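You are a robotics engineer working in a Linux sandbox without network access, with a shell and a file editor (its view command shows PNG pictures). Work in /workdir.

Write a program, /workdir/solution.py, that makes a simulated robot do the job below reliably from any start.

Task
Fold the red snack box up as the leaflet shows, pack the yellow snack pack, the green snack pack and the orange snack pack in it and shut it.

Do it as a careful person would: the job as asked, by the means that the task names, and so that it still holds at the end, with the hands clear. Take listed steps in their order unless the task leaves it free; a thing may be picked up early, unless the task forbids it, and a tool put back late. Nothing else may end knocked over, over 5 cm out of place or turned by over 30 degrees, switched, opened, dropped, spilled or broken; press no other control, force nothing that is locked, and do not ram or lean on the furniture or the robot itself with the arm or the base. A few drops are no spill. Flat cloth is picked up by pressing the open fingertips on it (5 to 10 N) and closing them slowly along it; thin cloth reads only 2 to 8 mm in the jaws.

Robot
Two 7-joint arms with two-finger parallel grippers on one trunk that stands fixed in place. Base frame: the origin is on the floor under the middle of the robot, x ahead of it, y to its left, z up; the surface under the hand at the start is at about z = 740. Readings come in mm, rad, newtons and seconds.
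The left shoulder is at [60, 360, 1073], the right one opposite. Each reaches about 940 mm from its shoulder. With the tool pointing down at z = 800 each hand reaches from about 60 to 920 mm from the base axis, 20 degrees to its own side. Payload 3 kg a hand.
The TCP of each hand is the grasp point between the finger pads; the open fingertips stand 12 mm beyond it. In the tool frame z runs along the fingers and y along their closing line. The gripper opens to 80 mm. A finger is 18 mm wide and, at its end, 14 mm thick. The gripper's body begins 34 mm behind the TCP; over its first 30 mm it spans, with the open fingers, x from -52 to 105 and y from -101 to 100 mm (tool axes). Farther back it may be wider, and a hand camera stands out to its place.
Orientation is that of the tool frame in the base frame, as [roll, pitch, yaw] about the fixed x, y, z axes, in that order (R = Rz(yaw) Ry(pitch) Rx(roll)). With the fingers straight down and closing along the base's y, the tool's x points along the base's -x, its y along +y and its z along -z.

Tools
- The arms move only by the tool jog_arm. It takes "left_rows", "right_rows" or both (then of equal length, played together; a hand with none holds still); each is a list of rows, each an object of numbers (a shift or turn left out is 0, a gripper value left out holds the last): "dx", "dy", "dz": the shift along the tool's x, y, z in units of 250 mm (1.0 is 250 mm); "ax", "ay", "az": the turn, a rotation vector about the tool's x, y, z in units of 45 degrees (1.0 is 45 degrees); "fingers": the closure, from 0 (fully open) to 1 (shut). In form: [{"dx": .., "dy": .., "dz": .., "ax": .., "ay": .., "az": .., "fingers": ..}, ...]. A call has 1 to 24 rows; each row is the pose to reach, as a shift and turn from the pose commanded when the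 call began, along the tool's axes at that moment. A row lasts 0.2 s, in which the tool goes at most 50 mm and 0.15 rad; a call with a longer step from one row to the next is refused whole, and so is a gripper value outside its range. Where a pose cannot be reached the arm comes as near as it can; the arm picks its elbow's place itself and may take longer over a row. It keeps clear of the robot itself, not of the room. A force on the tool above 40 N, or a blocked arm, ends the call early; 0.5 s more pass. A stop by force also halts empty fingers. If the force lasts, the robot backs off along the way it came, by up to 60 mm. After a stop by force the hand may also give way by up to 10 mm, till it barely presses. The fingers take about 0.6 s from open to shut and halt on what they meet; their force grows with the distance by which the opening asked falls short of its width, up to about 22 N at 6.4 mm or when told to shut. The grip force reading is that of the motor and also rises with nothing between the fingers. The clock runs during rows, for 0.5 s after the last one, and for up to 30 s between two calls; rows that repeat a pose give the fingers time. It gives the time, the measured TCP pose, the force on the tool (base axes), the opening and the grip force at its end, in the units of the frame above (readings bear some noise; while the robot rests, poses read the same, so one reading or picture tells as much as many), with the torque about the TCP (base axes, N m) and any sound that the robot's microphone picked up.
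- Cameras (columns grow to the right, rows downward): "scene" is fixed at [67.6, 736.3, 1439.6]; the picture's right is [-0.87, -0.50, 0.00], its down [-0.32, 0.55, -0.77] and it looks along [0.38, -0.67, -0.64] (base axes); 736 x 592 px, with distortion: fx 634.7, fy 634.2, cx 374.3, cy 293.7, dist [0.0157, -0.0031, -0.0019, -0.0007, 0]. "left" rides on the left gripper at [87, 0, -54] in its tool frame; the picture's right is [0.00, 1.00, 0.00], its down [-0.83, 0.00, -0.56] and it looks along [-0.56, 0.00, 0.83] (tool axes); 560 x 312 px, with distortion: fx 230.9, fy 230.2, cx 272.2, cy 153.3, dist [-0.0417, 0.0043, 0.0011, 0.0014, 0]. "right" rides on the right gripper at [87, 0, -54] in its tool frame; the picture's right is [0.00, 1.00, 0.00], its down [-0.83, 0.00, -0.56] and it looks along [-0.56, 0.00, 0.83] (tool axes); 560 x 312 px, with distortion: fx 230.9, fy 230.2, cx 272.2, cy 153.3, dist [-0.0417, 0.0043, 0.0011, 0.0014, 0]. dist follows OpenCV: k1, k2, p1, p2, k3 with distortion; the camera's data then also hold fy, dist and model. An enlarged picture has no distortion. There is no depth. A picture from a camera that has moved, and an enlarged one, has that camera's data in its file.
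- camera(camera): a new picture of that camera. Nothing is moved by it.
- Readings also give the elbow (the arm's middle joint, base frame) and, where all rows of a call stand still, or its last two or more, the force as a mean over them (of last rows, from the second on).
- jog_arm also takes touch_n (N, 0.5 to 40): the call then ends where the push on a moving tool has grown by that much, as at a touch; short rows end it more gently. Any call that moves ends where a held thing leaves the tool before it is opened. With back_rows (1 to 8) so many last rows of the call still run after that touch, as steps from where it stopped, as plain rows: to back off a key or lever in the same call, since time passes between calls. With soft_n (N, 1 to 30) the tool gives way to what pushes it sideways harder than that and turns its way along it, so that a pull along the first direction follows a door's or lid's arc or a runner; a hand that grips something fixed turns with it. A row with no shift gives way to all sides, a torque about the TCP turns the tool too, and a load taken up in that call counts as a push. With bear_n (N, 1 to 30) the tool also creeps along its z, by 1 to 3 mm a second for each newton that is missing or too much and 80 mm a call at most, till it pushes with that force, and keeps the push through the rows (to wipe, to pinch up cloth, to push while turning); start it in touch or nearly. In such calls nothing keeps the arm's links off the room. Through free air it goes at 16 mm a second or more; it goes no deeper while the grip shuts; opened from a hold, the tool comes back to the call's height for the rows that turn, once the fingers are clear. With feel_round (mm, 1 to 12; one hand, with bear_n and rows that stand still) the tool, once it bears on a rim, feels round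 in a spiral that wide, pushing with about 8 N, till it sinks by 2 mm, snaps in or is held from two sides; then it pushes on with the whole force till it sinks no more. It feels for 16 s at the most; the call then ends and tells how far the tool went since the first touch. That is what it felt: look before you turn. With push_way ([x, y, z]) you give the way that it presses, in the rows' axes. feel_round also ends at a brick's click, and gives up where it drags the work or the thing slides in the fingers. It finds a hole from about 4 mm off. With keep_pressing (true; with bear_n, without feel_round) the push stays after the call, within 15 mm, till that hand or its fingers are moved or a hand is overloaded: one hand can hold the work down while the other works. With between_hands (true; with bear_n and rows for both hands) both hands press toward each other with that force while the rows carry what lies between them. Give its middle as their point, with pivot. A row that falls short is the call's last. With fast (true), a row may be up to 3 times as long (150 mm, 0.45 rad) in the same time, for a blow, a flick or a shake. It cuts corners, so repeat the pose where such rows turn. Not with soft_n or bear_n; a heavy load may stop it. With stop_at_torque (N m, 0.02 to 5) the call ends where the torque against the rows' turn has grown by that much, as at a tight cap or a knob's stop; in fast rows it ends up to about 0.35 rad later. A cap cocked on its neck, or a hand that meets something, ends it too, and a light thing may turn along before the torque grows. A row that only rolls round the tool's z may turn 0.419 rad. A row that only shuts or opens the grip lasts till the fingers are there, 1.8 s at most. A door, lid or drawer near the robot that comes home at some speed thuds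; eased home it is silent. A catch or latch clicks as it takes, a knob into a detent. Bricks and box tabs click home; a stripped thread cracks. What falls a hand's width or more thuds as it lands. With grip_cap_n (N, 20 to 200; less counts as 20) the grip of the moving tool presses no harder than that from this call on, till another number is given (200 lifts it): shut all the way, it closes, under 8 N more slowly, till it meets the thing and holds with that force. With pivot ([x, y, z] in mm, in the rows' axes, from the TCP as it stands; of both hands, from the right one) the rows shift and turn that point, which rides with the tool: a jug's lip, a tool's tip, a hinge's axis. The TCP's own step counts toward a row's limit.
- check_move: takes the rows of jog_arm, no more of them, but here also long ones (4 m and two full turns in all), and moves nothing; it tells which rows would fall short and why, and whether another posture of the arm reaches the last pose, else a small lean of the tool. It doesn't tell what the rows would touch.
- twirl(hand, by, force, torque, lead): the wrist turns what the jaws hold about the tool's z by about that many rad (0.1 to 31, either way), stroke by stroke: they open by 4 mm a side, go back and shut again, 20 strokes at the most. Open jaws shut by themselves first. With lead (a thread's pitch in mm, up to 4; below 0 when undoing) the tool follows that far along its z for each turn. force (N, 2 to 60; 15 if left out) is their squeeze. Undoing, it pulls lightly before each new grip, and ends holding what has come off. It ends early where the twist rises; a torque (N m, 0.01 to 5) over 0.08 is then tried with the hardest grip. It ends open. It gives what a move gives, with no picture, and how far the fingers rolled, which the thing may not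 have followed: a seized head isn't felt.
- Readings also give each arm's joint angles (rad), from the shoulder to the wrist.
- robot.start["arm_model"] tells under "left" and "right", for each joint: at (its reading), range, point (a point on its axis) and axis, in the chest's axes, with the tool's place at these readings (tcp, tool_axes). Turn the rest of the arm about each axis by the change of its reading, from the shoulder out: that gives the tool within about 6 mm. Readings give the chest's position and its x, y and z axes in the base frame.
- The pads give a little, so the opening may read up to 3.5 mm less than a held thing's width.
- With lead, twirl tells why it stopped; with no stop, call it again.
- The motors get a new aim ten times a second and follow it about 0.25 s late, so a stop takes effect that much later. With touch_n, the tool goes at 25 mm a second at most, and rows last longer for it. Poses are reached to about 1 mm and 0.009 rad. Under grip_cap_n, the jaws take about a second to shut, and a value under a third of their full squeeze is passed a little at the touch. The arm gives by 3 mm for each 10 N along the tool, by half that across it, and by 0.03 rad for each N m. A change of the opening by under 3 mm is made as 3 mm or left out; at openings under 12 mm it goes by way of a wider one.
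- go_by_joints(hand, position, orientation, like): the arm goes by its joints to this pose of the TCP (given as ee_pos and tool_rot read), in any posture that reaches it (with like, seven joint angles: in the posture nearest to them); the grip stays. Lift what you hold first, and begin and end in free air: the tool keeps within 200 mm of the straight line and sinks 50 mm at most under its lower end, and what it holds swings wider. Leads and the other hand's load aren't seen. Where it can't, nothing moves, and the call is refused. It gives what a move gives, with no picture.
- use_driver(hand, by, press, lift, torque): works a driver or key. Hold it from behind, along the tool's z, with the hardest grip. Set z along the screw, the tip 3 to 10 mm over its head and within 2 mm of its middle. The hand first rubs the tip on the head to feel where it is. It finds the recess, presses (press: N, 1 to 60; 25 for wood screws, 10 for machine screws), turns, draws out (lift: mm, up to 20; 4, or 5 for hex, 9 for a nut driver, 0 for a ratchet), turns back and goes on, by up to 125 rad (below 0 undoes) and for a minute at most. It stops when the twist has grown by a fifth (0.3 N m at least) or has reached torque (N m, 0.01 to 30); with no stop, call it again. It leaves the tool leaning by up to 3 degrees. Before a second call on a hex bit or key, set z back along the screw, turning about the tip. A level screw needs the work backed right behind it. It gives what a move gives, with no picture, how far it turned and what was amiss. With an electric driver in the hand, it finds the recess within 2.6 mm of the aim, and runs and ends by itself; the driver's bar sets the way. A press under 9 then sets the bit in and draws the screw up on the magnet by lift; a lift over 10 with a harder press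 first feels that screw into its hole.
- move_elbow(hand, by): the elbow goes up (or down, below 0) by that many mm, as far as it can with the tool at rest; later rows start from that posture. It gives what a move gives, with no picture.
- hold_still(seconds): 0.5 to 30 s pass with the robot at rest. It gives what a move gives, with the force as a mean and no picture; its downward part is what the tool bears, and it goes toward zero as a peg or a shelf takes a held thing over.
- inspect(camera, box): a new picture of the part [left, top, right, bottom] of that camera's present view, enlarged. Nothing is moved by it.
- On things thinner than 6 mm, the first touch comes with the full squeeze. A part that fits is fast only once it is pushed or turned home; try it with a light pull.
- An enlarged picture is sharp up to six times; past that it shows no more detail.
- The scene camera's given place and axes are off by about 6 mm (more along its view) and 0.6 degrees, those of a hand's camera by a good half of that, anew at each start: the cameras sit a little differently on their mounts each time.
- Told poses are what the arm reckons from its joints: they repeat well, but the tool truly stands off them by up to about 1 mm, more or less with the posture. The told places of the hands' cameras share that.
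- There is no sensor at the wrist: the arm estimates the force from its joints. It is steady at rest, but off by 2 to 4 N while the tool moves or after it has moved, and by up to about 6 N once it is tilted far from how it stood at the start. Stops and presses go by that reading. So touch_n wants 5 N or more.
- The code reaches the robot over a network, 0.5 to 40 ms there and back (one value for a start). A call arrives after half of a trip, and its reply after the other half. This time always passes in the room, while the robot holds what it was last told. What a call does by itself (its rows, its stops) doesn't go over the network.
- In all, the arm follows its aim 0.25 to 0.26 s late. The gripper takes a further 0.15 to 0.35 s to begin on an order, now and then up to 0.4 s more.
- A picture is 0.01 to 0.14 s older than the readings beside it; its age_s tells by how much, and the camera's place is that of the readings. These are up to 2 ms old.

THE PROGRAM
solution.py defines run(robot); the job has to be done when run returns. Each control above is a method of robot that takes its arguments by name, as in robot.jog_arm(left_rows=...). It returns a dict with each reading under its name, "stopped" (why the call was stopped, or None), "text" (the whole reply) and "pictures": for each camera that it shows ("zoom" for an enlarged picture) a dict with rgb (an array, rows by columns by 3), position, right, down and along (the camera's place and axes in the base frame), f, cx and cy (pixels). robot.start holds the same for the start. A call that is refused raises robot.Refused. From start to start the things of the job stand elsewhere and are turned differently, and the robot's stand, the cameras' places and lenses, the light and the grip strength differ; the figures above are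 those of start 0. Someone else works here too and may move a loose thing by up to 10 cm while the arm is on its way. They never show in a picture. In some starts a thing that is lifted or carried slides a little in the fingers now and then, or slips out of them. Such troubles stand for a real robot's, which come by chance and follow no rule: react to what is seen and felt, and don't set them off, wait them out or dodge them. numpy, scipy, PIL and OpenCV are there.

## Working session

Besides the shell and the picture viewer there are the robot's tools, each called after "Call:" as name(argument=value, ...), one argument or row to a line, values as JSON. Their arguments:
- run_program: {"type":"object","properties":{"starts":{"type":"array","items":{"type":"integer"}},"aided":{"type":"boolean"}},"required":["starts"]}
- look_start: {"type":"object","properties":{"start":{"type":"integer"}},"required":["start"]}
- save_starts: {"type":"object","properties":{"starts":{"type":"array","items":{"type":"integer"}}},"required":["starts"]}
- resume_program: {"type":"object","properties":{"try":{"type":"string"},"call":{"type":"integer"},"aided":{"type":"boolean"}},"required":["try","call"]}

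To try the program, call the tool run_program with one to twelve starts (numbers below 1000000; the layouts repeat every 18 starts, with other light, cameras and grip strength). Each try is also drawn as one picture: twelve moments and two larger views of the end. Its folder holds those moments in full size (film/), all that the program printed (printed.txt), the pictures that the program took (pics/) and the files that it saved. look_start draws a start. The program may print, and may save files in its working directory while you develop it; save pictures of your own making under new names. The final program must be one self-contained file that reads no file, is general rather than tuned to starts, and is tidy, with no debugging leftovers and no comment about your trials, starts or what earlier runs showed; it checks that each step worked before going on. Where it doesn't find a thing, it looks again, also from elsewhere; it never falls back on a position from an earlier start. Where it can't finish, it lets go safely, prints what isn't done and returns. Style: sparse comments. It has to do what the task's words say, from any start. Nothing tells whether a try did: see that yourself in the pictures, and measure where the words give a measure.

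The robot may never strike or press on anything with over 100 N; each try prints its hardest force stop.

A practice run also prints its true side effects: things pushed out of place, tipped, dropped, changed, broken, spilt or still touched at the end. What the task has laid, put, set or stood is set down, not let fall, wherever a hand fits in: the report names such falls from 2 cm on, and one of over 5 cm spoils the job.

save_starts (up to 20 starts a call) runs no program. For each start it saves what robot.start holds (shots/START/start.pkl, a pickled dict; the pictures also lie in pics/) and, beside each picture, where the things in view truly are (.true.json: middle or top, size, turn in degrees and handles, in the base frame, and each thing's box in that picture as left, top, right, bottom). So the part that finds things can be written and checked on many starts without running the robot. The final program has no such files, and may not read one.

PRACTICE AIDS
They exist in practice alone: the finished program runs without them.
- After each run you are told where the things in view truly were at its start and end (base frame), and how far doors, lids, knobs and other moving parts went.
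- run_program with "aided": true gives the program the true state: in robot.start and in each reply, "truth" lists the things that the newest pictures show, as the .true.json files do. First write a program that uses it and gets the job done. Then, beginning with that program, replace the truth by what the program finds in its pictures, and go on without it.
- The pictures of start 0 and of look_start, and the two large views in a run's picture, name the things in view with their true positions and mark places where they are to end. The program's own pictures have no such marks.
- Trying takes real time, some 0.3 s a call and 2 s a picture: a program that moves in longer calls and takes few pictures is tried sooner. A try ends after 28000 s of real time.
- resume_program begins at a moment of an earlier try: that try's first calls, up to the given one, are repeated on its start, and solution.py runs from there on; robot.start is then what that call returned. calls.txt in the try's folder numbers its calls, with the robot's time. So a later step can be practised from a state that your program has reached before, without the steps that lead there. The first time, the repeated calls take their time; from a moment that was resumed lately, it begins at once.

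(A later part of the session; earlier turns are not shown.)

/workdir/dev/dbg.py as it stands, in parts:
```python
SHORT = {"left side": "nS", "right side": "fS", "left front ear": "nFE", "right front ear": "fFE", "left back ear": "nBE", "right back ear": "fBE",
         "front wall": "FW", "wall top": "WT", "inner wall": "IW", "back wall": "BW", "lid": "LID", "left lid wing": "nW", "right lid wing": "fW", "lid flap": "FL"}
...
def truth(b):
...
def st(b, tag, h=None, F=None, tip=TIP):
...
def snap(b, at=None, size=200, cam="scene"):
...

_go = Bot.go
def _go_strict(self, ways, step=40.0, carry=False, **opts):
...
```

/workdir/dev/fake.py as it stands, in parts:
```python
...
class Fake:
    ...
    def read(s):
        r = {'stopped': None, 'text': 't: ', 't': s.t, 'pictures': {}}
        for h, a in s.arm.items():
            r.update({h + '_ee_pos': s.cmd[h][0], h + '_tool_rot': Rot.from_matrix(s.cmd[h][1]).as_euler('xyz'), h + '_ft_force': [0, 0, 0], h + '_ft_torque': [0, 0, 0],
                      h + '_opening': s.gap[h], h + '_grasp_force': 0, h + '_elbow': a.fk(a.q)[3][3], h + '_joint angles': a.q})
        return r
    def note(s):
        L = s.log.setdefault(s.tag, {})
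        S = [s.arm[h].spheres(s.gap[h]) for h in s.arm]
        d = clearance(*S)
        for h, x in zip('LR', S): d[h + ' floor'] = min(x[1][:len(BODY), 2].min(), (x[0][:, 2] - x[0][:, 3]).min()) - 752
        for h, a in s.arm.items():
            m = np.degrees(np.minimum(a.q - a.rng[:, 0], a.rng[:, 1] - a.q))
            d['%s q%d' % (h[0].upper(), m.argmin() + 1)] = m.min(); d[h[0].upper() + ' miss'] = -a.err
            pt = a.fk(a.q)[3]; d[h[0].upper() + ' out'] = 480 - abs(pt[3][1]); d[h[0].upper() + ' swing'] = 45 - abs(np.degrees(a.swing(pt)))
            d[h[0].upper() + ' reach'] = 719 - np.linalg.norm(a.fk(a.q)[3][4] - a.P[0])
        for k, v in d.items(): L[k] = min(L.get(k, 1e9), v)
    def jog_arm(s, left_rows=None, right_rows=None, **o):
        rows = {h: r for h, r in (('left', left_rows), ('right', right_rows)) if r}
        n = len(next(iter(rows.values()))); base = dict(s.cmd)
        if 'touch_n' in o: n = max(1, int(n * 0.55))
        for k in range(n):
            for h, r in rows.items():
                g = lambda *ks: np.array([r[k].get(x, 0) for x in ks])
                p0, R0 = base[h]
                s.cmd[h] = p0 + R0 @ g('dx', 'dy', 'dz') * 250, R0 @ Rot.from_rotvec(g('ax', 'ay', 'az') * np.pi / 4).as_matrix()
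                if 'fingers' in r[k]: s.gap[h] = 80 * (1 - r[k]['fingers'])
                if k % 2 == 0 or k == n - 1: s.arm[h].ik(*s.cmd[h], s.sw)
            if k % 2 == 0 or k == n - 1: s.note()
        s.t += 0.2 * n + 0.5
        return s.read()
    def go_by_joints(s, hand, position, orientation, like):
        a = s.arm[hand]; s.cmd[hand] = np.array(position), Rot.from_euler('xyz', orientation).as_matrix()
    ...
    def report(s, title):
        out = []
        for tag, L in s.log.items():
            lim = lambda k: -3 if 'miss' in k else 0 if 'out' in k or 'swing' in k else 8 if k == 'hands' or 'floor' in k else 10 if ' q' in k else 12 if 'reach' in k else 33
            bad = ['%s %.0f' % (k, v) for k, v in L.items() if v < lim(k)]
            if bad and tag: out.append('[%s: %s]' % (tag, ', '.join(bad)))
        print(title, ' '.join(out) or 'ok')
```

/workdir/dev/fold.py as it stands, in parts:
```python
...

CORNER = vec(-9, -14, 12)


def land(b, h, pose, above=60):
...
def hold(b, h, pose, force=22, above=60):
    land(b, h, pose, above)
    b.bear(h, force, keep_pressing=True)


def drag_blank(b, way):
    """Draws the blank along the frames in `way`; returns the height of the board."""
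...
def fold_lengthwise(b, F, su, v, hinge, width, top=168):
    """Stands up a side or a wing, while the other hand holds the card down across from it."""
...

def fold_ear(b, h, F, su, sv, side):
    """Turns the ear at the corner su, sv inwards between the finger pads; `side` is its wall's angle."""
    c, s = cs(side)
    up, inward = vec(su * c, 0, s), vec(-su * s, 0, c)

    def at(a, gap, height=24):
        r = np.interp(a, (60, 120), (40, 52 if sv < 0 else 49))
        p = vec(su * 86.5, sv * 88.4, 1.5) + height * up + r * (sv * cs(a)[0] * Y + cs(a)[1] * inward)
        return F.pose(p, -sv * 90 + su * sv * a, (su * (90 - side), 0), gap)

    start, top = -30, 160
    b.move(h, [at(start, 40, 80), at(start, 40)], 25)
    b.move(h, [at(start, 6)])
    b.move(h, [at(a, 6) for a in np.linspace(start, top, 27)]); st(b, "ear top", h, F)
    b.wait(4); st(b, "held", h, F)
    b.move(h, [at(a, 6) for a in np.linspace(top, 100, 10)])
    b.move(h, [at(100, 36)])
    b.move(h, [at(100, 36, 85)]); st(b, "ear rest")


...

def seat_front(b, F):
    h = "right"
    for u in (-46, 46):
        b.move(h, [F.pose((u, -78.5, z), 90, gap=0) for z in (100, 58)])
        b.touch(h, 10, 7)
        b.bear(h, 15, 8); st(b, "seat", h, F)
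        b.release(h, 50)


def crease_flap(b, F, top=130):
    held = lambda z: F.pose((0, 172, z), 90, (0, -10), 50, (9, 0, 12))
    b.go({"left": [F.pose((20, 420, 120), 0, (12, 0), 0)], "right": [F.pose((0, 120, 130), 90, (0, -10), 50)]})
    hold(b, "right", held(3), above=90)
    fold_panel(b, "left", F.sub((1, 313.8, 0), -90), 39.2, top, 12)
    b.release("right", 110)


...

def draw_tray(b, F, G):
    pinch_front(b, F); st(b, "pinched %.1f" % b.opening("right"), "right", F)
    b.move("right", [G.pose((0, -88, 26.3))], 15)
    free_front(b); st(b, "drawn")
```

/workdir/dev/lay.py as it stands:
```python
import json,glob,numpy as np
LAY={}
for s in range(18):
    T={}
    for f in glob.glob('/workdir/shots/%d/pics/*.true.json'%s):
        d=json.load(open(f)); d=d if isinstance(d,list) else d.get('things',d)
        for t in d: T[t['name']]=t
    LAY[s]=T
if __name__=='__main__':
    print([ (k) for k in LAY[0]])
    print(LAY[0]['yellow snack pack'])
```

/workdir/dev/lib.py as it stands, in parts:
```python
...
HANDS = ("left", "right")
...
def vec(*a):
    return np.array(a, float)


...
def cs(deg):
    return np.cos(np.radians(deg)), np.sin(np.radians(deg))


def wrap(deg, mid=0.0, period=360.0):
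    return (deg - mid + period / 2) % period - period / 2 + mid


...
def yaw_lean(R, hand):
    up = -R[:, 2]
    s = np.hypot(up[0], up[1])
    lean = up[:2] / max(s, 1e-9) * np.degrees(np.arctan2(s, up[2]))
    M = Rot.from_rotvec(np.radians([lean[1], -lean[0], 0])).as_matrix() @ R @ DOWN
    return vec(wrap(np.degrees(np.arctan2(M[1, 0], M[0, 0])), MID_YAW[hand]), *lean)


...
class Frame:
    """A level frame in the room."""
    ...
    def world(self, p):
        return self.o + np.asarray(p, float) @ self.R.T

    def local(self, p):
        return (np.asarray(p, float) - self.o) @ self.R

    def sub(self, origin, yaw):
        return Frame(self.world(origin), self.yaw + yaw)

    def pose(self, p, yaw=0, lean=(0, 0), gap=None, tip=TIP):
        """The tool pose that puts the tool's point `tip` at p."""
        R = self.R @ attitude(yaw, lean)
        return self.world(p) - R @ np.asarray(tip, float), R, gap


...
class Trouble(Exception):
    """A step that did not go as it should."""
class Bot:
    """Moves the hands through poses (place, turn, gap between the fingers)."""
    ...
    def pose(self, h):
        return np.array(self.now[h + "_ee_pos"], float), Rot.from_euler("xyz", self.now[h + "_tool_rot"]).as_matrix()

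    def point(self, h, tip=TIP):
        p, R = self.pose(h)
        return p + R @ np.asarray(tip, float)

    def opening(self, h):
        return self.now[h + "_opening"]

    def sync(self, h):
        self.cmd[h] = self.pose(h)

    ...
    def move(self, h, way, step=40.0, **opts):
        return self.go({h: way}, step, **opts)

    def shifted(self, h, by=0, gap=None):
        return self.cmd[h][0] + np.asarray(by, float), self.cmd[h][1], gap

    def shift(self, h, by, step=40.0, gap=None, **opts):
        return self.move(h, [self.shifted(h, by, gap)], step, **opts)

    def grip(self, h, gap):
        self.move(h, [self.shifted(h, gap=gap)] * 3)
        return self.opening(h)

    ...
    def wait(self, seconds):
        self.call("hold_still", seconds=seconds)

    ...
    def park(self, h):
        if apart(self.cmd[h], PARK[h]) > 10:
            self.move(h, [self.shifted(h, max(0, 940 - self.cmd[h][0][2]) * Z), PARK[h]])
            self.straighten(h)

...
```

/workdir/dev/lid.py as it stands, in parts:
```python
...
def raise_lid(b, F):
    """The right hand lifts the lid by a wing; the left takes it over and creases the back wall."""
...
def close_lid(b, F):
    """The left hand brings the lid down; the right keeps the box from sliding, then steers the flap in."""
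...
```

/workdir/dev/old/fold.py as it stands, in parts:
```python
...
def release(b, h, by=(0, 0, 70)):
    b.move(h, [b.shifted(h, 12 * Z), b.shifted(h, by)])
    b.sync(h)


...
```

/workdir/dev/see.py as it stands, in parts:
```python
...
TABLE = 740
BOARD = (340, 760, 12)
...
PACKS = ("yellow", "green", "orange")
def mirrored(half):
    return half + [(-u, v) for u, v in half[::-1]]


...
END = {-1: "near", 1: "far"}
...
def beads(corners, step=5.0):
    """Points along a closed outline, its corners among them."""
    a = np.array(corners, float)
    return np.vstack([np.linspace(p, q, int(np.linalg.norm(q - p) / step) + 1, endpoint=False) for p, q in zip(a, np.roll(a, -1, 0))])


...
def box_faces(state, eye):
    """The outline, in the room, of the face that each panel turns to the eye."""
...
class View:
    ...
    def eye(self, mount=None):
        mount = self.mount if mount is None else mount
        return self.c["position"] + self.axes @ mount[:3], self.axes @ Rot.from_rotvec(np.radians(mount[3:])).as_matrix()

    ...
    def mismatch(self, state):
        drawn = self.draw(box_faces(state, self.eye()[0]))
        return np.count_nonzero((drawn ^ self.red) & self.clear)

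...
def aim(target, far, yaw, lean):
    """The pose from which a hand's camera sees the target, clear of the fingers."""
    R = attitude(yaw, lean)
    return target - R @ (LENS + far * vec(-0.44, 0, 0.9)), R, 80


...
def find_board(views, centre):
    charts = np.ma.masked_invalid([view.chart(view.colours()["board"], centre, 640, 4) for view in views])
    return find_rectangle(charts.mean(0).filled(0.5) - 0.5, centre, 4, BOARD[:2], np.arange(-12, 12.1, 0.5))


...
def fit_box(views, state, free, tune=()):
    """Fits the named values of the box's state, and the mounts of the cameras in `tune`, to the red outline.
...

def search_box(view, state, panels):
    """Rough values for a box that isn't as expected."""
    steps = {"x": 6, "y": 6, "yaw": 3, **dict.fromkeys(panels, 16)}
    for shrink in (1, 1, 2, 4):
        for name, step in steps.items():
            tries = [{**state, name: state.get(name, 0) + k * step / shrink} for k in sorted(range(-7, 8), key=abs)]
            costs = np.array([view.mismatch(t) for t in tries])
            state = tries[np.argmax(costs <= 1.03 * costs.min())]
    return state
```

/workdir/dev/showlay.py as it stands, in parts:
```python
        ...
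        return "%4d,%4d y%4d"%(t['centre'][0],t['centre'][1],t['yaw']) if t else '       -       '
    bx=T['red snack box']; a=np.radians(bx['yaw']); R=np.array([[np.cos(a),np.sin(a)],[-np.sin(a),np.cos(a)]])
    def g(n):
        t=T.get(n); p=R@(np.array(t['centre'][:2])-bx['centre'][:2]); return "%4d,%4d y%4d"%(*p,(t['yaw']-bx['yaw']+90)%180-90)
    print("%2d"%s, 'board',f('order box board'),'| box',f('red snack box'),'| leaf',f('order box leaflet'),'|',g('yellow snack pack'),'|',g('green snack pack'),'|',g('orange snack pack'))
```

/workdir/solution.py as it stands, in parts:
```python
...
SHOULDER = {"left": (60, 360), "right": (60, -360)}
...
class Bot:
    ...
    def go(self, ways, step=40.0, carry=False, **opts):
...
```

```bash
cd /workdir/dev && python3 - <<'E'
s=open('see.py').read()
i=s.index('def search_box')
s=s[:i]+'''def search_box(view, state, panels):
    """Rough values for a box that isn't as expected."""
    def middle(mask):
        chart = np.nan_to_num(view.chart(mask, vec(state["x"], state["y"], state["z"]), 520, 4)) > 0.5
        count, _, stats, centres = cv2.connectedComponentsWithStats(chart.astype(np.uint8))
        return centres[1 + stats[1:, cv2.CC_STAT_AREA].argmax()][::-1] * 4 if count > 1 else np.nan

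    for _ in range(3):
        x, y = (state["x"], state["y"]) + np.nan_to_num(middle(view.red) - middle(view.draw(box_faces(state, view.eye()[0]))))
        state = {**state, "x": x, "y": y}
    steps = {"yaw": 4, "x": 6, "y": 6, **dict.fromkeys(panels, 16)}
    for shrink in (1, 1, 2, 4):
        for name, step in steps.items():
            tries = [{**state, name: state.get(name, 0) + k * step / shrink} for k in sorted(range(-7, 8), key=abs)]
            costs = np.array([view.mismatch(t) for t in tries])
            state = tries[np.argmax(costs <= 1.03 * costs.min())]
    return state
'''
open('see.py','w').write(s)
E
cat > pack.py <<'E'


# ---------------------------------------------------------------- packing

PACK_RIM = np.insert(beads(mirrored([(60, -21), (60, 21)])), 2, 0, axis=1)
TRAY_RIM = np.insert(np.vstack([beads(mirrored([(85, -83), (85, 87)])), beads(mirrored([(88, -93), (88, 90)]))]), 2, 0, axis=1)


def over_pack(P, offset, z, gap=None):
    """The right hand over a pack, its fingers closing across it."""
    return P.pose((offset, 0, z), wrap(P.yaw, 90, 180) - P.yaw, gap=gap)


def grip_offset(P, obstacles):
    """The place along the pack, nearest its middle, where the fingers have room."""
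    x, y, _ = P.local(obstacles).T
    return max((0, -16, 16, -32, 32, -48, 48), key=lambda at: min(5, np.maximum(np.abs(x - at) - 9, np.abs(y) - 41).min()))


def move_pack(b, P, offset, F, v):
    """Takes a pack and sets it down across the tray at v."""
    h = "right"
    b.move(h, [over_pack(P, offset, 60, 54), over_pack(P, offset, 30, 54)])
    b.move(h, [over_pack(P, offset, -16, 54)], 4, touch_n=7)
    if P.local(b.point(h))[2] > 10:
        raise Trouble("the fingers met something beside the pack"); st(b, "down", h, P)
    b.shift(h, 4 * Z)
    if not 39.3 < b.grip(h, 38) < 46:
        raise Trouble("no pack between the fingers")
    st(b, "grip %.1f %.0fN" % (b.opening(h), b.now["right_grasp_force"]), h, P)
    yaw = wrap(P.yaw, 90, 180)
    end = 180 * round(yaw / 180)

    def at(v, z, gap=None):
        return F.pose((offset * cs(end + P.yaw - yaw)[0], v, z), end, gap=gap)

    b.move(h, [over_pack(P, offset, 72), at(v, 72), at(v, 18)], 25, carry=True); st(b, "over %.1f" % b.opening(h), h, F)
    b.move(h, [at(v, 3)], 2, touch_n=6); st(b, "set", h, F)
    b.grip(h, 50)
    b.shift(h, 70 * Z, 20)


def push_pack(b, F, v, goal):
    """Pushes the pack at v towards the front wall."""
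    def at(v, z):
        return F.pose((0, v + 35, z), 180 * round(yaw_lean(b.cmd["right"][1], "right")[0] / 180), gap=0)

    b.move("right", [at(v + 7, 90), at(v + 7, 30)])
    if b.move("right", [at(v + 7, 10)], 5, touch_n=8):
        raise Trouble("no room behind the pack")
    b.move("right", [at(goal, 10), at(goal + 5, 10)], 8); st(b, "pushed", "right", F)
    b.shift("right", 80 * Z)
E
cat > job.py <<'E'


# ---------------------------------------------------------------- the job

PLACE = ("x", "y", "yaw")
SIDES = ("near side", "far side")
EARS = tuple(f"{end} {wall} ear" for wall in ("front", "back") for end in END.values())
WINGS = ("near wing", "far wing")
# distance, yaw and lean of the hands' looks at the box
LOOKS = {"left": ((320, 0, (22, 0)), (430, 0, (12, 0)), (340, -90, (0, -15))),
         "right": ((320, 90, (0, 15)), (400, 90, (0, 0)), (340, 180, (-15, 0)))}


class Job:
    def __init__(self, robot):
        self.b = Bot(robot)
        self.box = {"x": 500.0, "y": 100.0, "z": TABLE + BOARD[2], "yaw": 0.0}
        self.board = None
        self.packs = {}

    @property
    def F(self):
        return Frame((self.box["x"], self.box["y"], self.box["z"]), self.box["yaw"])

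    def look(self, hand, target, far, yaw, lean):
        self.b.park("left" if hand == "right" else "right")
        return self.b.look(hand, aim(target, far, yaw, lean))

    def fit(self, view, panels=()):
        state, share = fit_box([view], self.box, PLACE + panels)
        if share < 0.9:
            state, share = max((state, share), fit_box([view], search_box(view, self.box, panels), PLACE + panels), key=lambda fit: fit[1])
        seen(self, view, state, share, panels)
        if share > 0.8:
            self.box = state
        return share > 0.8

    def see(self, *panels, hand="left", v=40):
        """Brings the box's place and the angles of these panels up to date."""
        for look in LOOKS[hand] * 2:
            before = self.F
            view = self.look(hand, before.world((0, v, 0)), *look)
            if self.fit(view, panels) and np.linalg.norm(self.F.o - before.o) < 40:
                return view
        raise Trouble("the box is not to be made out")

    def let_go(self):
        b = self.b
        for h in HANDS:
            b.sync(h)
            if b.cmd[h][0][2] < 900:
                b.grip(h, min(80, b.opening(h) + 14))
                b.shift(h, -60 * b.cmd[h][1][:, 2], 15)
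                b.shift(h, 50 * Z)

    def repeat(self, what, act, done, tries=3):
        """Acts until `done` finds the step done."""
        for _ in range(tries):
            try:
                act()
            except Trouble as why:
                print(f"{what}: {why}"); fail(self)
                self.let_go()
            if done():
                return
        raise Trouble(f"could not {what}")

    def survey(self):
        for target in ((500, 150), (500, -20), (620, 150), (440, 300)):
            view = self.look("left", vec(*target, self.box["z"]), 430, 0, (12, 0))
            if self.fit(view):
                break
        views = [view, self.see(v=200), self.see(v=-120)]
        self.board = find_board(views, self.F.o)[1]; rep(self, "board")
        for name in PACKS:
            self.find_pack(name, self.F.world((0, -290, 0)))
        rep(self, "packs")

    def note_packs(self, view, centre, reach):
        """Notes the packs in view; returns the names of those that are seen, with whether they are seen whole."""
        found = {}
        for name in PACKS:
            P, whole = find_pack(view, name, centre, reach)
            if P:
                self.packs[name], found[name] = P, whole
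        return found

    def find_pack(self, name, first):
        F = self.F
        for target, yaw, lean in ((first, 90, (0, 20)), (first, 180, (-15, 0)), (F.world((0, -420, 0)), 90, (0, 10)), (F.world((0, 0, 0)), 90, (0, 15))):
            if name in self.packs:
                break
            self.note_packs(self.look("right", target, 340, yaw, lean), target, 300)
        if name not in self.packs:
            raise Trouble(f"the {name} pack is not to be found")

    def work_place(self):
        """Where the blank is clear of the leaflet and there is room for a finger before its front edge."""
        u, v, _ = self.board.local(np.vstack([P.world(PACK_RIM) for P in self.packs.values()])).T
        least = (v + 196 + np.where(np.abs(u + 70) < 45, 48, 14)).max()
        liked = self.board.local((self.box["x"], min(self.box["y"], 150), 0))[1]
        return self.board.sub((-70, max(least, liked), 0), 0)

    def place_blank(self):
        goal = self.work_place(); print("goal", goal.o, goal.yaw)

        def drag():
            u, v, _ = goal.local(self.F.o)
            way = [goal.sub((u, max(v, 0), 0), self.F.yaw - goal.yaw), goal.sub((0, max(v, 0), 0), 0), goal]
            self.box["z"] = drag_blank(self.b, [self.F] + way)
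            self.box.update(x=goal.o[0], y=goal.o[1], yaw=goal.yaw)

        def there():
            self.see()
            u, v, _ = goal.local(self.F.o)
            return abs(u) < 10 and -3 < v < 20 and abs(self.F.yaw - goal.yaw) < 4

        self.repeat("draw the blank clear", drag, there, 5)

    def calibrate(self):
        """The flat blank, seen from many sides, shows how the hands' cameras really sit."""
        looks = (("left", -40, 320, 0, (22, 0)), ("left", 200, 320, 0, (14, 0)), ("left", 0, 300, -90, (0, -15)), ("left", 80, 320, -180, (-12, 0)),
                 ("right", -90, 300, 90, (0, 0)), ("right", -200, 320, 180, (-15, 0)), ("right", -40, 320, 90, (0, 15)))
        for _ in range(3):
            views = [self.look(hand, self.F.world((0, v, 0)), *look) for hand, v, *look in looks]
            state, share = fit_box(views, self.box, PLACE, HANDS); seen(self, views[-1], state, share, ()); print(self.b.mounts)
            if share > 0.9:
                self.box = state
                return
            self.see()
        raise Trouble("the blank is not to be made out")

    def stand_up(self, su, kind, v, hinge, width, least):
        name = f"{END[su]} {kind}"
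        loose = tuple(ear for ear in EARS if kind == "side" and ear.startswith(END[su]))

        def upright():
            self.box.update({name: 85, **dict.fromkeys(loose, -30)})
            self.see(name, *loose, v=v + 20)
            return self.box[name] > least

        self.repeat(f"stand the {name} up", lambda: fold_lengthwise(self.b, self.F, su, v, hinge, width), upright)

    def fold_sides(self):
        for su in END:
            self.stand_up(su, "side", 0, 86.5, 48.5, 78)

    def fold_ears(self):
        for sv, wall in ((-1, "front"), (1, "back")):
            def turned():
                self.box.update({f"{end} {wall} ear": 90 for end in END.values()})
                self.see(*SIDES, v=0)
                return True

            self.repeat(f"turn the {wall} ears in", lambda: fold_ears(self.b, self.F, sv, END), turned)

    def fold_front(self):
        def locked():
            self.box.update(front=90, rim=90, inner=90)
            self.see("front", v=0)
            return self.box["front"] > 82

        self.repeat("lock the front wall", lambda: fold_front(self.b, self.F), locked)
        self.repeat("seat the front wall", lambda: seat_front(self.b, self.F), locked)

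    def close_in(self, name):
        """Brings the right hand over a pack; returns the pack's frame as seen from there."""
        b = self.b
        self.find_pack(name, self.F.world((0, -290, 0)))
        for aside in (0, 0, 45, -45, 90, 0):
            P = self.packs.pop(name)
            p, R, gap = over_pack(P, 0, 120, 80)
            view = b.look("right", (p + aside * R[:, 1], R, gap))
            whole = self.note_packs(view, vec(*P.o[:2], self.box["z"]), 180).get(name); rep(self, "packs")
            if whole and np.linalg.norm(self.packs[name].o - P.o) < 20:
                return self.packs[name]
            self.find_pack(name, P.o)
        return self.packs[name]

    def stow(self, name, v, goal):
        def carry():
            P = self.close_in(name)
            others = [Q.world(PACK_RIM) for other, Q in self.packs.items() if other != name]
            offset = grip_offset(P, np.vstack(others + [self.F.world(TRAY_RIM)])); print("offset", offset)
            del self.packs[name]
            move_pack(self.b, P, offset, self.F, v)

        def lies_inside():
            self.packs.pop(name, None)
            self.note_packs(self.see(hand="right", v=0), self.F.o + 3 * Z, 150); rep(self, "packs")
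            if name not in self.packs:
                return False
            at = self.F.local(self.packs[name].o)
            return abs(at[0]) < 11 and abs(at[1]) < 75 and abs(wrap(self.packs[name].yaw - self.F.yaw, 0, 180)) < 12

        def place():
            return self.F.local(self.packs[name].o)[1]

        self.repeat(f"pack the {name} pack", carry, lies_inside, 5)
        self.repeat(f"push the {name} pack home", lambda: push_pack(self.b, self.F, place(), goal), lambda: lies_inside() and place() < goal + 6)

    def pack(self):
        for name, v, goal in zip(PACKS, (26, 26, 60), (-44, 0, 44)):
            self.stow(name, v, goal)

    def move_tray(self, x, y):
        goal = Frame((x, y, self.box["z"]), self.board.yaw)

        def draw():
            draw_tray(self.b, self.F, goal)
            self.box.update(x=x, y=y, yaw=goal.yaw)

        def there():
            self.see(v=150)
            return np.linalg.norm(self.F.o - goal.o) < 15

        if np.linalg.norm(self.F.o - goal.o) > 15:
            self.repeat("draw the tray into reach", draw, there)

    def fold_lid(self):
        x, y, _ = self.board.o
        self.move_tray(x - 70, max(y - 265, -80))
        for su in END:
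            self.stand_up(su, "wing", 205, 82, 39, 85)

        def creased():
            self.box["flap"] = 70
            self.see("flap", v=230)
            return self.box["flap"] > 58

        self.repeat("crease the flap", lambda: crease_flap(self.b, self.F), creased)
        if self.box["x"] < 420:
            self.move_tray(min(x + 10, 460), self.box["y"])

    def shut(self):
        def close():
            raise_lid(self.b, self.F)
            close_lid(self.b, self.F)

        def closed():
            self.box.update(back=90, lid=90, flap=88)
            self.see("back", "lid", v=0)
            return self.box["back"] + self.box["lid"] > 175

        self.repeat("shut the lid", close, closed, 1)


def run(robot):
    job = Job(robot)
    steps = [("find the blank and the packs", job.survey), ("draw the blank clear", job.place_blank), ("take its measure", job.calibrate),
             ("fold the sides", job.fold_sides), ("fold the ears", job.fold_ears), ("lock the front wall", job.fold_front),
             ("pack the snacks", job.pack), ("fold the wings and the flap", job.fold_lid), ("shut the lid", job.shut)]
    steps = resume(job, steps)
    try:
        while steps:
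            mark(job, steps[0][0])
            steps[0][1]()
            steps.pop(0)
    except Trouble as why:
        print(f"Stopped: {why}. Not done: {', '.join(name for name, _ in steps)}.")
    try:
        job.let_go()
        for h in HANDS:
            job.b.park(h)
    except Trouble as why:
        print(f"The hands are not parked: {why}")
    finish(job)
E
python3 - <<'E'
s=open('/workdir/dev/dbg.py').read()
i=s.index('_go = Bot.go')
s=s[:i]+'''np.set_printoptions(precision=1, suppress=True)
Bot.force = lambda self, h: np.array(self.now[h + "_ft_force"], float)
_call = Bot.call
def _call2(self, tool, **a):
    self.n = getattr(self, "n", 0) + 1
    _call(self, tool, **a); truth(self)
Bot.call = _call2
import pickle, copy
LOG = []
_look = Bot.look
def _look2(self, h, pose=None):
    v = _look(self, h, pose)
    LOG.append(dict(hand=h, cam=v.c, pose=self.pose(h), gap=self.opening(h), mount=self.mounts[h].copy(), truth=copy.deepcopy(truth(self)), n=self.n, stage=getattr(self, "stage", "")))
    return v
Bot.look = _look2
NAMES = {n.replace("left", "near").replace("right", "far").replace("lid wing", "wing").replace("lid flap", "flap").replace("front wall", "front").replace("wall top", "rim").replace("inner wall", "inner").replace("back wall", "back"): n for n in SHORT}


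def seen(job, view, state, share, panels):
    b = job.b; T = truth(b)
    LOG[-1].update(before=dict(job.box), state=dict(state), share=share, panels=panels)
    s = "SEE#%d %s share %.2f at %.1f %.1f %.1f" % (len(LOG) - 1, view.hand[0], share, state["x"], state["y"], state["yaw"])
    if "box" in T:
        s += " err %.1f %.1f %.1f" % (state["x"] - T["box"]["centre"][0], state["y"] - T["box"]["centre"][1], state["yaw"] - T["box"]["yaw"])
    print(s, " ".join("%s=%.0f(%s)" % (SHORT[NAMES[n]], state[n], "%.0f" % T[NAMES[n]]["now"] if NAMES[n] in T else "?") for n in panels))


def rep(job, what):
    T = truth(job.b)
    if what == "board":
        t = T.get("board"); print("board", job.board.o, job.board.yaw, t and (t["centre"], t["yaw"]))
    else:
        print("PACKS#%d" % (len(LOG) - 1), " | ".join("%s %s" % (n[0], job.F.local(P.o)[:2].round()) + (" err %s %.0f" % ((P.o - T[n]["centre"])[:2].round(), wrap(P.yaw - T[n]["yaw"], 0, 180)) if n in T else "") for n, P in job.packs.items()))


def fail(job):
    st(job.b, "FAIL call %d" % job.b.n); snap(job.b, job.F.world((0, 50, 40)), 260)


def mark(job, name):
    b = job.b; b.stage = name
    print("=== %s call %d t=%.0f" % (name, getattr(b, "n", 0), b.now["t"]))
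    print("#STATE", repr(dict(step=name, box={k: round(float(v), 2) for k, v in job.box.items()}, mounts={h: m.round(3).tolist() for h, m in b.mounts.items()},
                          board=job.board and (job.board.o.round(1).tolist(), job.board.yaw), packs={n: (P.o.round(1).tolist(), round(P.yaw, 1)) for n, P in job.packs.items()})), file=open("states.txt", "a"))


RESUME = None
def resume(job, steps):
    if RESUME:
        job.box = dict(RESUME["box"]); job.board = Frame(*RESUME["board"]); job.packs = {n: Frame(*p) for n, p in RESUME["packs"].items()}
        for h in HANDS: job.b.mounts[h][:] = RESUME["mounts"][h]
        steps = steps[[n for n, _ in steps].index(RESUME["step"]):]
    return steps[:[n for n, _ in steps].index(UNTIL) + 1] if UNTIL else steps
UNTIL = None


def finish(job):
    snap(job.b, job.F.world((0, 0, 30)), 170); st(job.b, "end")
    pickle.dump(LOG, open("views.pkl", "wb"))
'''
open('/workdir/dev/dbg.py','w').write(s)
E
cat > main.py <<'E'

_inner = run
def run(robot):
    try: _inner(robot)
    except Exception:
        pickle.dump(LOG, open("views.pkl", "wb")); raise
E
cat > b.sh <<'E'
#!/bin/bash
# b.sh [run step] [until]: debug build, optionally resuming a step of a run
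cd /workdir/dev
cat lib.py see.py fold.py pack.py lid.py job.py dbg.py main.py > ../solution.py
if [ -n "$1" ]; then
  d=$(ls -d ../runs/$1* | head -1)
  echo "RESUME = $(grep "'step': '$2" $d/states.txt | head -1 | cut -c8-)" >> ../solution.py
  grep "=== $2" $d/printed.txt
fi
[ -n "$3" ] && echo "UNTIL = '$3'" >> ../solution.py
python3 -m py_compile ../solution.py
E
chmod +x b.sh; ./b.sh
```

```text
(no output)
```

```bash
cd /workdir/dev && python3 - <<'E'
s=open('fake.py').read()
s=s.replace("        if 'touch_n' in o: n = max(1, int(n * 0.55))\n","        stop = None\n")
s=s.replace("""            if k % 2 == 0 or k == n - 1: s.note()
        s.t += 0.2 * n + 0.5
        return s.read()""","""            if k % 2 == 0 or k == n - 1: s.note()
            if 'touch_n' in o and (s.cmd[h][0] + 12 * s.cmd[h][1][:, 2])[2] < (755.5 if o['touch_n'] == 7 else 752.5): stop = 'touch'; break
        s.t += 0.2 * n + 0.5
        return {**s.read(), 'stopped': stop}""")
s=s.replace("h + '_opening': s.gap[h],","h + '_opening': 41 if abs(s.gap[h] - 38) < .1 else max(s.gap[h], 9.2),")
open('fake.py','w').write(s)
E
cat > k1.py <<'E'
import sys; from fake import *
from lay import LAY
for f in ('lib.py','see.py','fold.py','pack.py','lid.py','job.py'): exec(open(f).read())
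def st(*a): pass
seen=rep=fail=finish=st
def resume(j,s): return s
def mark(j,n): j.b.robot.tag=n.split()[0]+'-'+n.split()[-1]; j.stage=j.b.robot.tag
Bot.trace=lambda *a:None
def look(self,h,pose):
    self.move(h, [self.shifted(h, max(0, min(pose[0][2], 900) - self.cmd[h][0][2]) * Z), pose, pose])
Bot.look=look
def tagged(name):
    f=globals()[name]
    def g(b,*a,**k):
        old=b.robot.tag; b.robot.tag=old+'/'+name+''.join(str(x) for x in a[1:2] if isinstance(x,int))
        try: return f(b,*a,**k)
        finally: b.robot.tag=old
    globals()[name]=g
for n in 'drag_blank fold_lengthwise fold_ears fold_front seat_front crease_flap draw_tray raise_lid close_lid push_pack'.split(): tagged(n)
_mp=move_pack
def move_pack(b,P,o,F,v):
    _mp(b,P,o,F,v); n=min(TRUE,key=lambda n:np.linalg.norm(TRUE[n].o-P.o)); TRUE[n]=F.sub((0,v,0),0)
_pp=push_pack
def push_pack(b,F,v,g):
    _pp(b,F,v,g); n=min(TRUE,key=lambda n:np.linalg.norm(TRUE[n].o-F.world((0,v,0)))); TRUE[n]=F.sub((0,g,0),0)
def fit(self,view,panels=()):
    if not hasattr(self,'init'): self.init=1; t=L['red snack box']; self.box.update(x=t['centre'][0],y=t['centre'][1],yaw=t['yaw'])
    for p in panels: self.box[p]=90 if p!='flap' else 70
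    return True
Job.fit=fit
def note(self,*a): self.packs.update(TRUE); return dict.fromkeys(TRUE,True)
Job.note_packs=note
def fit_box(v,s,*a): return s,1
def find_board(*a):
    t=L.get('order box board') or dict(centre=[445,220 if S==2 else 120]); return 1,Frame((*t['centre'][:2],752),0)
_print=print
def one(s):
    global L,TRUE,S,print
    S=s; L=LAY[s]; TRUE={n:Frame((*L[n+' snack pack']['centre'][:2],752),L[n+' snack pack']['yaw']) for n in PACKS}
    out=[]; print=lambda *a:out.append(' '.join(map(str,a))) if not str(a[0]).startswith(('{','offset 0')) else 0
    r=Fake(); run(r); print=_print
    r.report('%d t=%.0f %s'%(s,r.t,' '.join(out)))
np.set_printoptions(precision=0,suppress=True)
from multiprocessing import Pool
with Pool(4) as p: p.map(one,[int(a) for a in sys.argv[1:]])
E
nproc; time python3 k1.py 4 17 5 3
```

```text
2
5 t=706 goal [566. 160. 752.] 0.0 offset 0 offset 0 offset 0 [fold-sides: arms 18, R out -21] [lock-wall: arms -5, Rarm-Lhand -43, hands 2] [lock-wall/seat_front: arms -1, Rarm-Lhand -48] [pack-snacks: arms -17, Rarm-Lhand -48] [pack-snacks/push_pack: R reach -0] [fold-flap: R out -26] [shut-lid/close_lid: R floor 8]
4 t=699 goal [425.  63. 752.] 0.0 offset 0 offset 0 offset 0 [fold-sides: R out -72] [fold-sides/fold_lengthwise1: R q7 9] [fold-ears/fold_ears1: L q4 1] [lock-wall: arms -5, Rarm-Lhand -43, hands 2] [lock-wall/seat_front: arms -1, Rarm-Lhand -48] [pack-snacks: arms -14, Rarm-Lhand -47, R q4 3] [fold-flap: R out -41, R q1 3] [shut-lid/close_lid: R floor 8]
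3 t=724 goal [362. 219. 752.] 0.0 offset 0 offset 0 offset 0 [draw-clear/drag_blank: L q4 6] [draw-clear: L q4 6] [take-measure: L q4 0] [fold-sides: R out -33] [fold-ears/fold_ears-1: L q4 5, R q7 0] [fold-ears: L q4 5, L out -12] [fold-ears/fold_ears1: L q4 0, L miss -60, L out -161, L swing -54, L q2 0, L q3 0, L q1 0, L q7 0] [lock-wall/fold_front: L out -187, L swing -22] [lock-wall: arms -5, Rarm-Lhand -43, hands 1, L out -175, L swing -20] [lock-wall/seat_front: arms -1, Rarm-Lhand -48] [pack-snacks: arms -18, Rarm-Lhand -46, L out -136, L swing -12] [pack-snacks/push_pack: arms 19, Rarm-Lhand 21] [fold-flap: L q4 9, L out -44, R out -44] [fold-flap/fold_lengthwise1: R q7 5] [fold-flap/crease_flap: L q4 10, L out -36] [shut-lid/close_lid: R floor 8]
17 t=712 goal [469. 268. 752.] 0.0 offset 32 offset 0 offset 0 [take-measure: arms 24] [fold-sides/fold_lengthwise-1: arms 23] [fold-sides: arms 26, R out -5] [fold-ears/fold_ears-1: R q7 3] [fold-ears/fold_ears1: L q4 0] [lock-wall/fold_front: Larm-Rhand 32, L q7 5] [lock-wall: arms -5, Rarm-Lhand -43, hands 3] [lock-wall/seat_front: arms -1, Rarm-Lhand -48] [pack-snacks: arms -26, Rarm-Lhand -47, hands 3, R floor -3, R q4 0, R miss -223, R swing -128, R reach -0, R q2 0, R q3 0] [pack-snacks/push_pack: arms -15, Rarm-Lhand -27, hands 2, R q4 0, R miss -91, R swing -135, R reach -0, R q2 0, R q3 0] [fold-flap/draw_tray: arms -4, Rarm-Lhand 19, R q3 2, R swing -117, R reach 0, R q2 0] [fold-flap: R q2 2, R out -29, R swing -52] [shut-lid/close_lid: R floor 8]
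real	0m18.044s
user	0m32.905s
sys	0m0.234s
```

```bash
cd /workdir/dev && python3 - <<'E'
s=open('fold.py').read()
i=s.index('def fold_ear(b'); j=s.index('def fold_front')
s=s[:i]+'''def fold_ear(b, h, F, su, sv):
    """Turns the ear at the corner su, sv inwards between the finger pads."""
    def at(a, gap, z=25.5):
        r = np.interp(a, (60, 120), (40, 52 if sv < 0 else 49))
        return F.pose((su * (86.5 + z / 30 - r * cs(a)[1]), sv * (88.4 + r * cs(a)[0]), z), SQUARE[h] + su * sv * a, (su * 2, 0), gap)

    start, top = -30, 160
    b.move(h, [at(start, 40, 85), at(start, 40)], 25)
    b.move(h, [at(start, 6)])
    b.move(h, [at(a, 6) for a in np.linspace(start, top, 27)]); st(b, "ear top", h, F)
    b.wait(4); st(b, "held", h, F)
    b.move(h, [at(a, 6) for a in np.linspace(top, 100, 10)])
    b.move(h, [at(100, 36)])
    b.move(h, [at(100, 36, 85)]); st(b, "ear rest")


def square_side(b, h, F, su):
    at = lambda u, z: F.pose((su * (u + 14), -20, z), SQUARE[h], gap=0)
    b.move(h, [at(106, 85), at(106, 38), at(85.5, 38)], 15); st(b, "nudge", h, F)
    b.move(h, [at(106, 38), at(106, 90)], 25); st(b, "nudged")


def fold_ears(b, h, F, corners):
    holder, v, lean = ("left", 265, 15) if h == "right" else ("right", -170, -15)
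    held = lambda z: F.pose((0, v, z), SQUARE[holder], (0, lean), 80)
    b.go({holder: [held(110)], h: [F.pose((corners[0][0] * 100, corners[0][1] * 130, 110), SQUARE[h], gap=40)]})
    hold(b, holder, held(3), 20)
    for su, sv in corners:
        fold_ear(b, h, F, su, sv)
        if sv > 0:
            square_side(b, h, F, su)
    b.release(holder)


'''+s[j:]
s=s.replace('''def seat_front(b, F):
    h = "right"
''','''def seat_front(b, F):
    h = "right"
    b.park("left")
''').replace('''def draw_tray(b, F, G):
''','''def draw_tray(b, F, G):
    b.park("left")
''').replace('CORNER = vec(-9, -14, 12)\n','CORNER = vec(-9, -14, 12)\nSQUARE = {"left": -90, "right": 90}\n')
open('fold.py','w').write(s)
s=open('job.py').read()
i=s.index('    def fold_ears'); j=s.index('    def fold_front')
s=s[:i]+'''    def fold_ears(self):
        shares = {"right": [(-1, -1), (1, -1)], "left": [(1, 1)]}
        in_reach = np.linalg.norm(self.F.world((-66, 125, 0))[:2] - SHOULDER["right"]) < 785
        shares["right" if in_reach else "left"].append((-1, 1))
        for h, corners in shares.items():
            def turned():
                self.box.update({f"{END[su]} {'front' if sv < 0 else 'back'} ear": 90 for su, sv in corners})
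                self.see(*SIDES, v=0)
                return True

            self.repeat("turn the ears in", lambda: fold_ears(self.b, h, self.F, corners), turned)

'''+s[j:]
s=s.replace('("left", 80, 320, -180, (-12, 0))','("left", 40, 320, -180, (0, 0))')
s=s.replace('''        b = self.b
        self.find_pack(name, self.F.world((0, -290, 0)))''','''        b = self.b
        b.park("left")
        self.find_pack(name, self.F.world((0, -290, 0)))''')
open('job.py','w').write(s)
s=open('fake.py').read()
s=s.replace("d[h[0].upper() + ' out'] = 480 - abs(pt[3][1])","d[h[0].upper() + ' out'] = (500 if h == 'left' else 570) - abs(pt[3][1])").replace("10 if ' q' in k","4 if ' q' in k").replace("8 if k == 'hands' or 'floor' in k","7 if k == 'hands' or 'floor' in k")
open('fake.py','w').write(s)
s=open('k1.py').read()
s=s.replace("isinstance(x,int))","isinstance(x,int))+(a[0][0] if isinstance(a[0],str) else '')").replace("""if not str(a[0]).startswith(('{','offset 0'))""","""if not str(a[0]).startswith(('{','offset'))""").replace('Pool(4)','Pool(2)')
open('k1.py','w').write(s)
E
time python3 k1.py 0 1 2 3 4 5 6 7 8 9 10 11 12 13 14 15 16 17
```

```text
3 t=742 goal [362. 219. 752.] 0.0 [fold-ears/fold_earsr: arms 27, Larm-Rhand 21, R q7 0] [lock-wall/fold_front: Larm-Rhand 24, L q4 4, L q7 0] [lock-wall: L q4 4] [pack-snacks: arms 20] [pack-snacks/push_pack: arms 18, Rarm-Lhand 21] [fold-flap/draw_tray: L out -102, L swing -8] [fold-flap: L out -26] [fold-flap/crease_flap: L out -18]
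4 t=708 goal [425.  63. 752.] 0.0 [fold-ears/fold_earsr: arms 30, Larm-Rhand 26, R q7 0] [pack-snacks: R q4 3] [fold-flap: R q1 3]
5 t=715 goal [566. 160. 752.] 0.0 [fold-sides: arms 18] [fold-ears/fold_earsr: R q7 2] [pack-snacks/push_pack: R reach -0]
6 t=709 goal [468.  97. 752.] 0.0 [fold-ears/fold_earsr: Larm-Rhand 31, R q7 0] [fold-flap: R out -30, R swing -6]
7 t=737 goal [375. 150. 752.] 0.0 [fold-ears/fold_earsr: arms 27, Larm-Rhand 21, R q7 0] [fold-flap/draw_tray: L out -95, L swing -6] [fold-flap: L out -2]
8 t=740 goal [416. 201. 752.] 0.0 [fold-ears/fold_earsr: arms 28, Larm-Rhand 23, R q7 0] [pack-snacks/push_pack: Rarm-Lhand 21] [fold-flap/draw_tray: L out -59]
12 t=735 goal [375. 113. 752.] 0.0 [fold-sides/fold_lengthwise1: R q7 3] [fold-ears/fold_earsr: arms 27, Larm-Rhand 21, R q7 0] [fold-flap/draw_tray: L out -95, L swing -6] [fold-flap: L out -2]
13 t=716 goal [424. 205. 752.] 0.0 [fold-ears/fold_earsr: arms 28, Larm-Rhand 24, R q7 0] [pack-snacks: Rarm-Lhand 31] [pack-snacks/push_pack: Rarm-Lhand 14]
14 t=741 goal [375. 207. 752.] 0.0 [fold-ears/fold_earsr: arms 27, Larm-Rhand 21, R q7 0] [lock-wall/fold_front: Larm-Rhand 30, L q7 4] [pack-snacks: arms 31] [pack-snacks/push_pack: arms 29] [fold-flap/draw_tray: L out -95, L swing -6] [fold-flap: L out -2]
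0 t=735 goal [375. 100. 752.] 0.0 [fold-sides/fold_lengthwise1: R q7 2] [fold-ears/fold_earsr: arms 27, Larm-Rhand 21, R q7 0] [fold-flap/draw_tray: L out -95, L swing -6] [fold-flap: L out -2, R out -23, R swing -4]
1 t=737 goal [366. 148. 752.] 0.0 [fold-ears/fold_earsr: arms 27, Larm-Rhand 21, R q7 0] [fold-flap/draw_tray: L out -103, L swing -8] [fold-flap: L out -16] [fold-flap/fold_lengthwise1: R q7 4] [fold-flap/crease_flap: L out -6]
2 t=745 goal [375. 228. 752.] 0.0 [fold-ears/fold_earsr: arms 27, Larm-Rhand 21, R q7 0] [lock-wall/fold_front: Larm-Rhand 24, L q7 0] [pack-snacks: arms 11, Rarm-Lhand 31] [pack-snacks/push_pack: arms 9, Rarm-Lhand 13] [fold-flap/draw_tray: arms 25, L out -85, L swing -3] [fold-flap: L out -6] [fold-flap/crease_flap: L out -9]
9 t=737 goal [375. 150. 752.] 0.0 [fold-ears/fold_earsr: arms 27, Larm-Rhand 21, R q7 0] [pack-snacks: R q4 3] [fold-flap/draw_tray: L out -95, L swing -6] [fold-flap: L out -2]
10 t=738 goal [366. 161. 752.] 0.0 [fold-ears/fold_earsr: arms 27, Larm-Rhand 21, R q7 0] [fold-flap/draw_tray: L out -103, L swing -8] [fold-flap: L out -16] [fold-flap/fold_lengthwise1: R q7 4] [fold-flap/crease_flap: L out -6]
11 t=736 goal [375. 150. 752.] 0.0 [fold-ears/fold_earsr: arms 27, Larm-Rhand 21, R q7 0] [fold-flap/draw_tray: L out -95, L swing -6] [fold-flap: L out -2]
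15 t=742 goal [375. 210. 752.] 0.0 [fold-ears/fold_earsr: arms 27, Larm-Rhand 21, R q7 0] [lock-wall/fold_front: Larm-Rhand 28, L q7 3] [pack-snacks: arms 28] [pack-snacks/push_pack: arms 26, Rarm-Lhand 30] [fold-flap/draw_tray: L out -85, L swing -3] [fold-flap: L out -6] [fold-flap/crease_flap: L out -9]
16 t=737 goal [375. 155. 752.] 0.0 [fold-ears/fold_earsr: arms 27, Larm-Rhand 21, R q7 0] [fold-flap/draw_tray: L out -95, L swing -6] [fold-flap: L out -2]
17 t=720 goal [469. 268. 752.] 0.0 [take-measure: arms 24] [fold-sides/fold_lengthwise-1: arms 23] [fold-sides: arms 26] [fold-ears/fold_earsr: R q7 3] [fold-ears: L q4 3] [fold-ears/fold_earsl: L q4 0, L q7 0] [pack-snacks: arms -10, Rarm-Lhand -20, hands 3, R floor -3, R q4 0, R miss -223, R swing -128, R reach -0, R q2 0, R q3 0] [pack-snacks/push_pack: arms -15, Rarm-Lhand -27, hands 2, R q4 0, R miss -91, R swing -135, R reach -0, R q2 0, R q3 0] [fold-flap/draw_tray: arms -4, Rarm-Lhand 19, R q3 2, R swing -117, R reach 0, R q2 0] [fold-flap: R q2 2, R swing -52]
real	1m9.810s
user	2m12.791s
sys	0m0.178s
```

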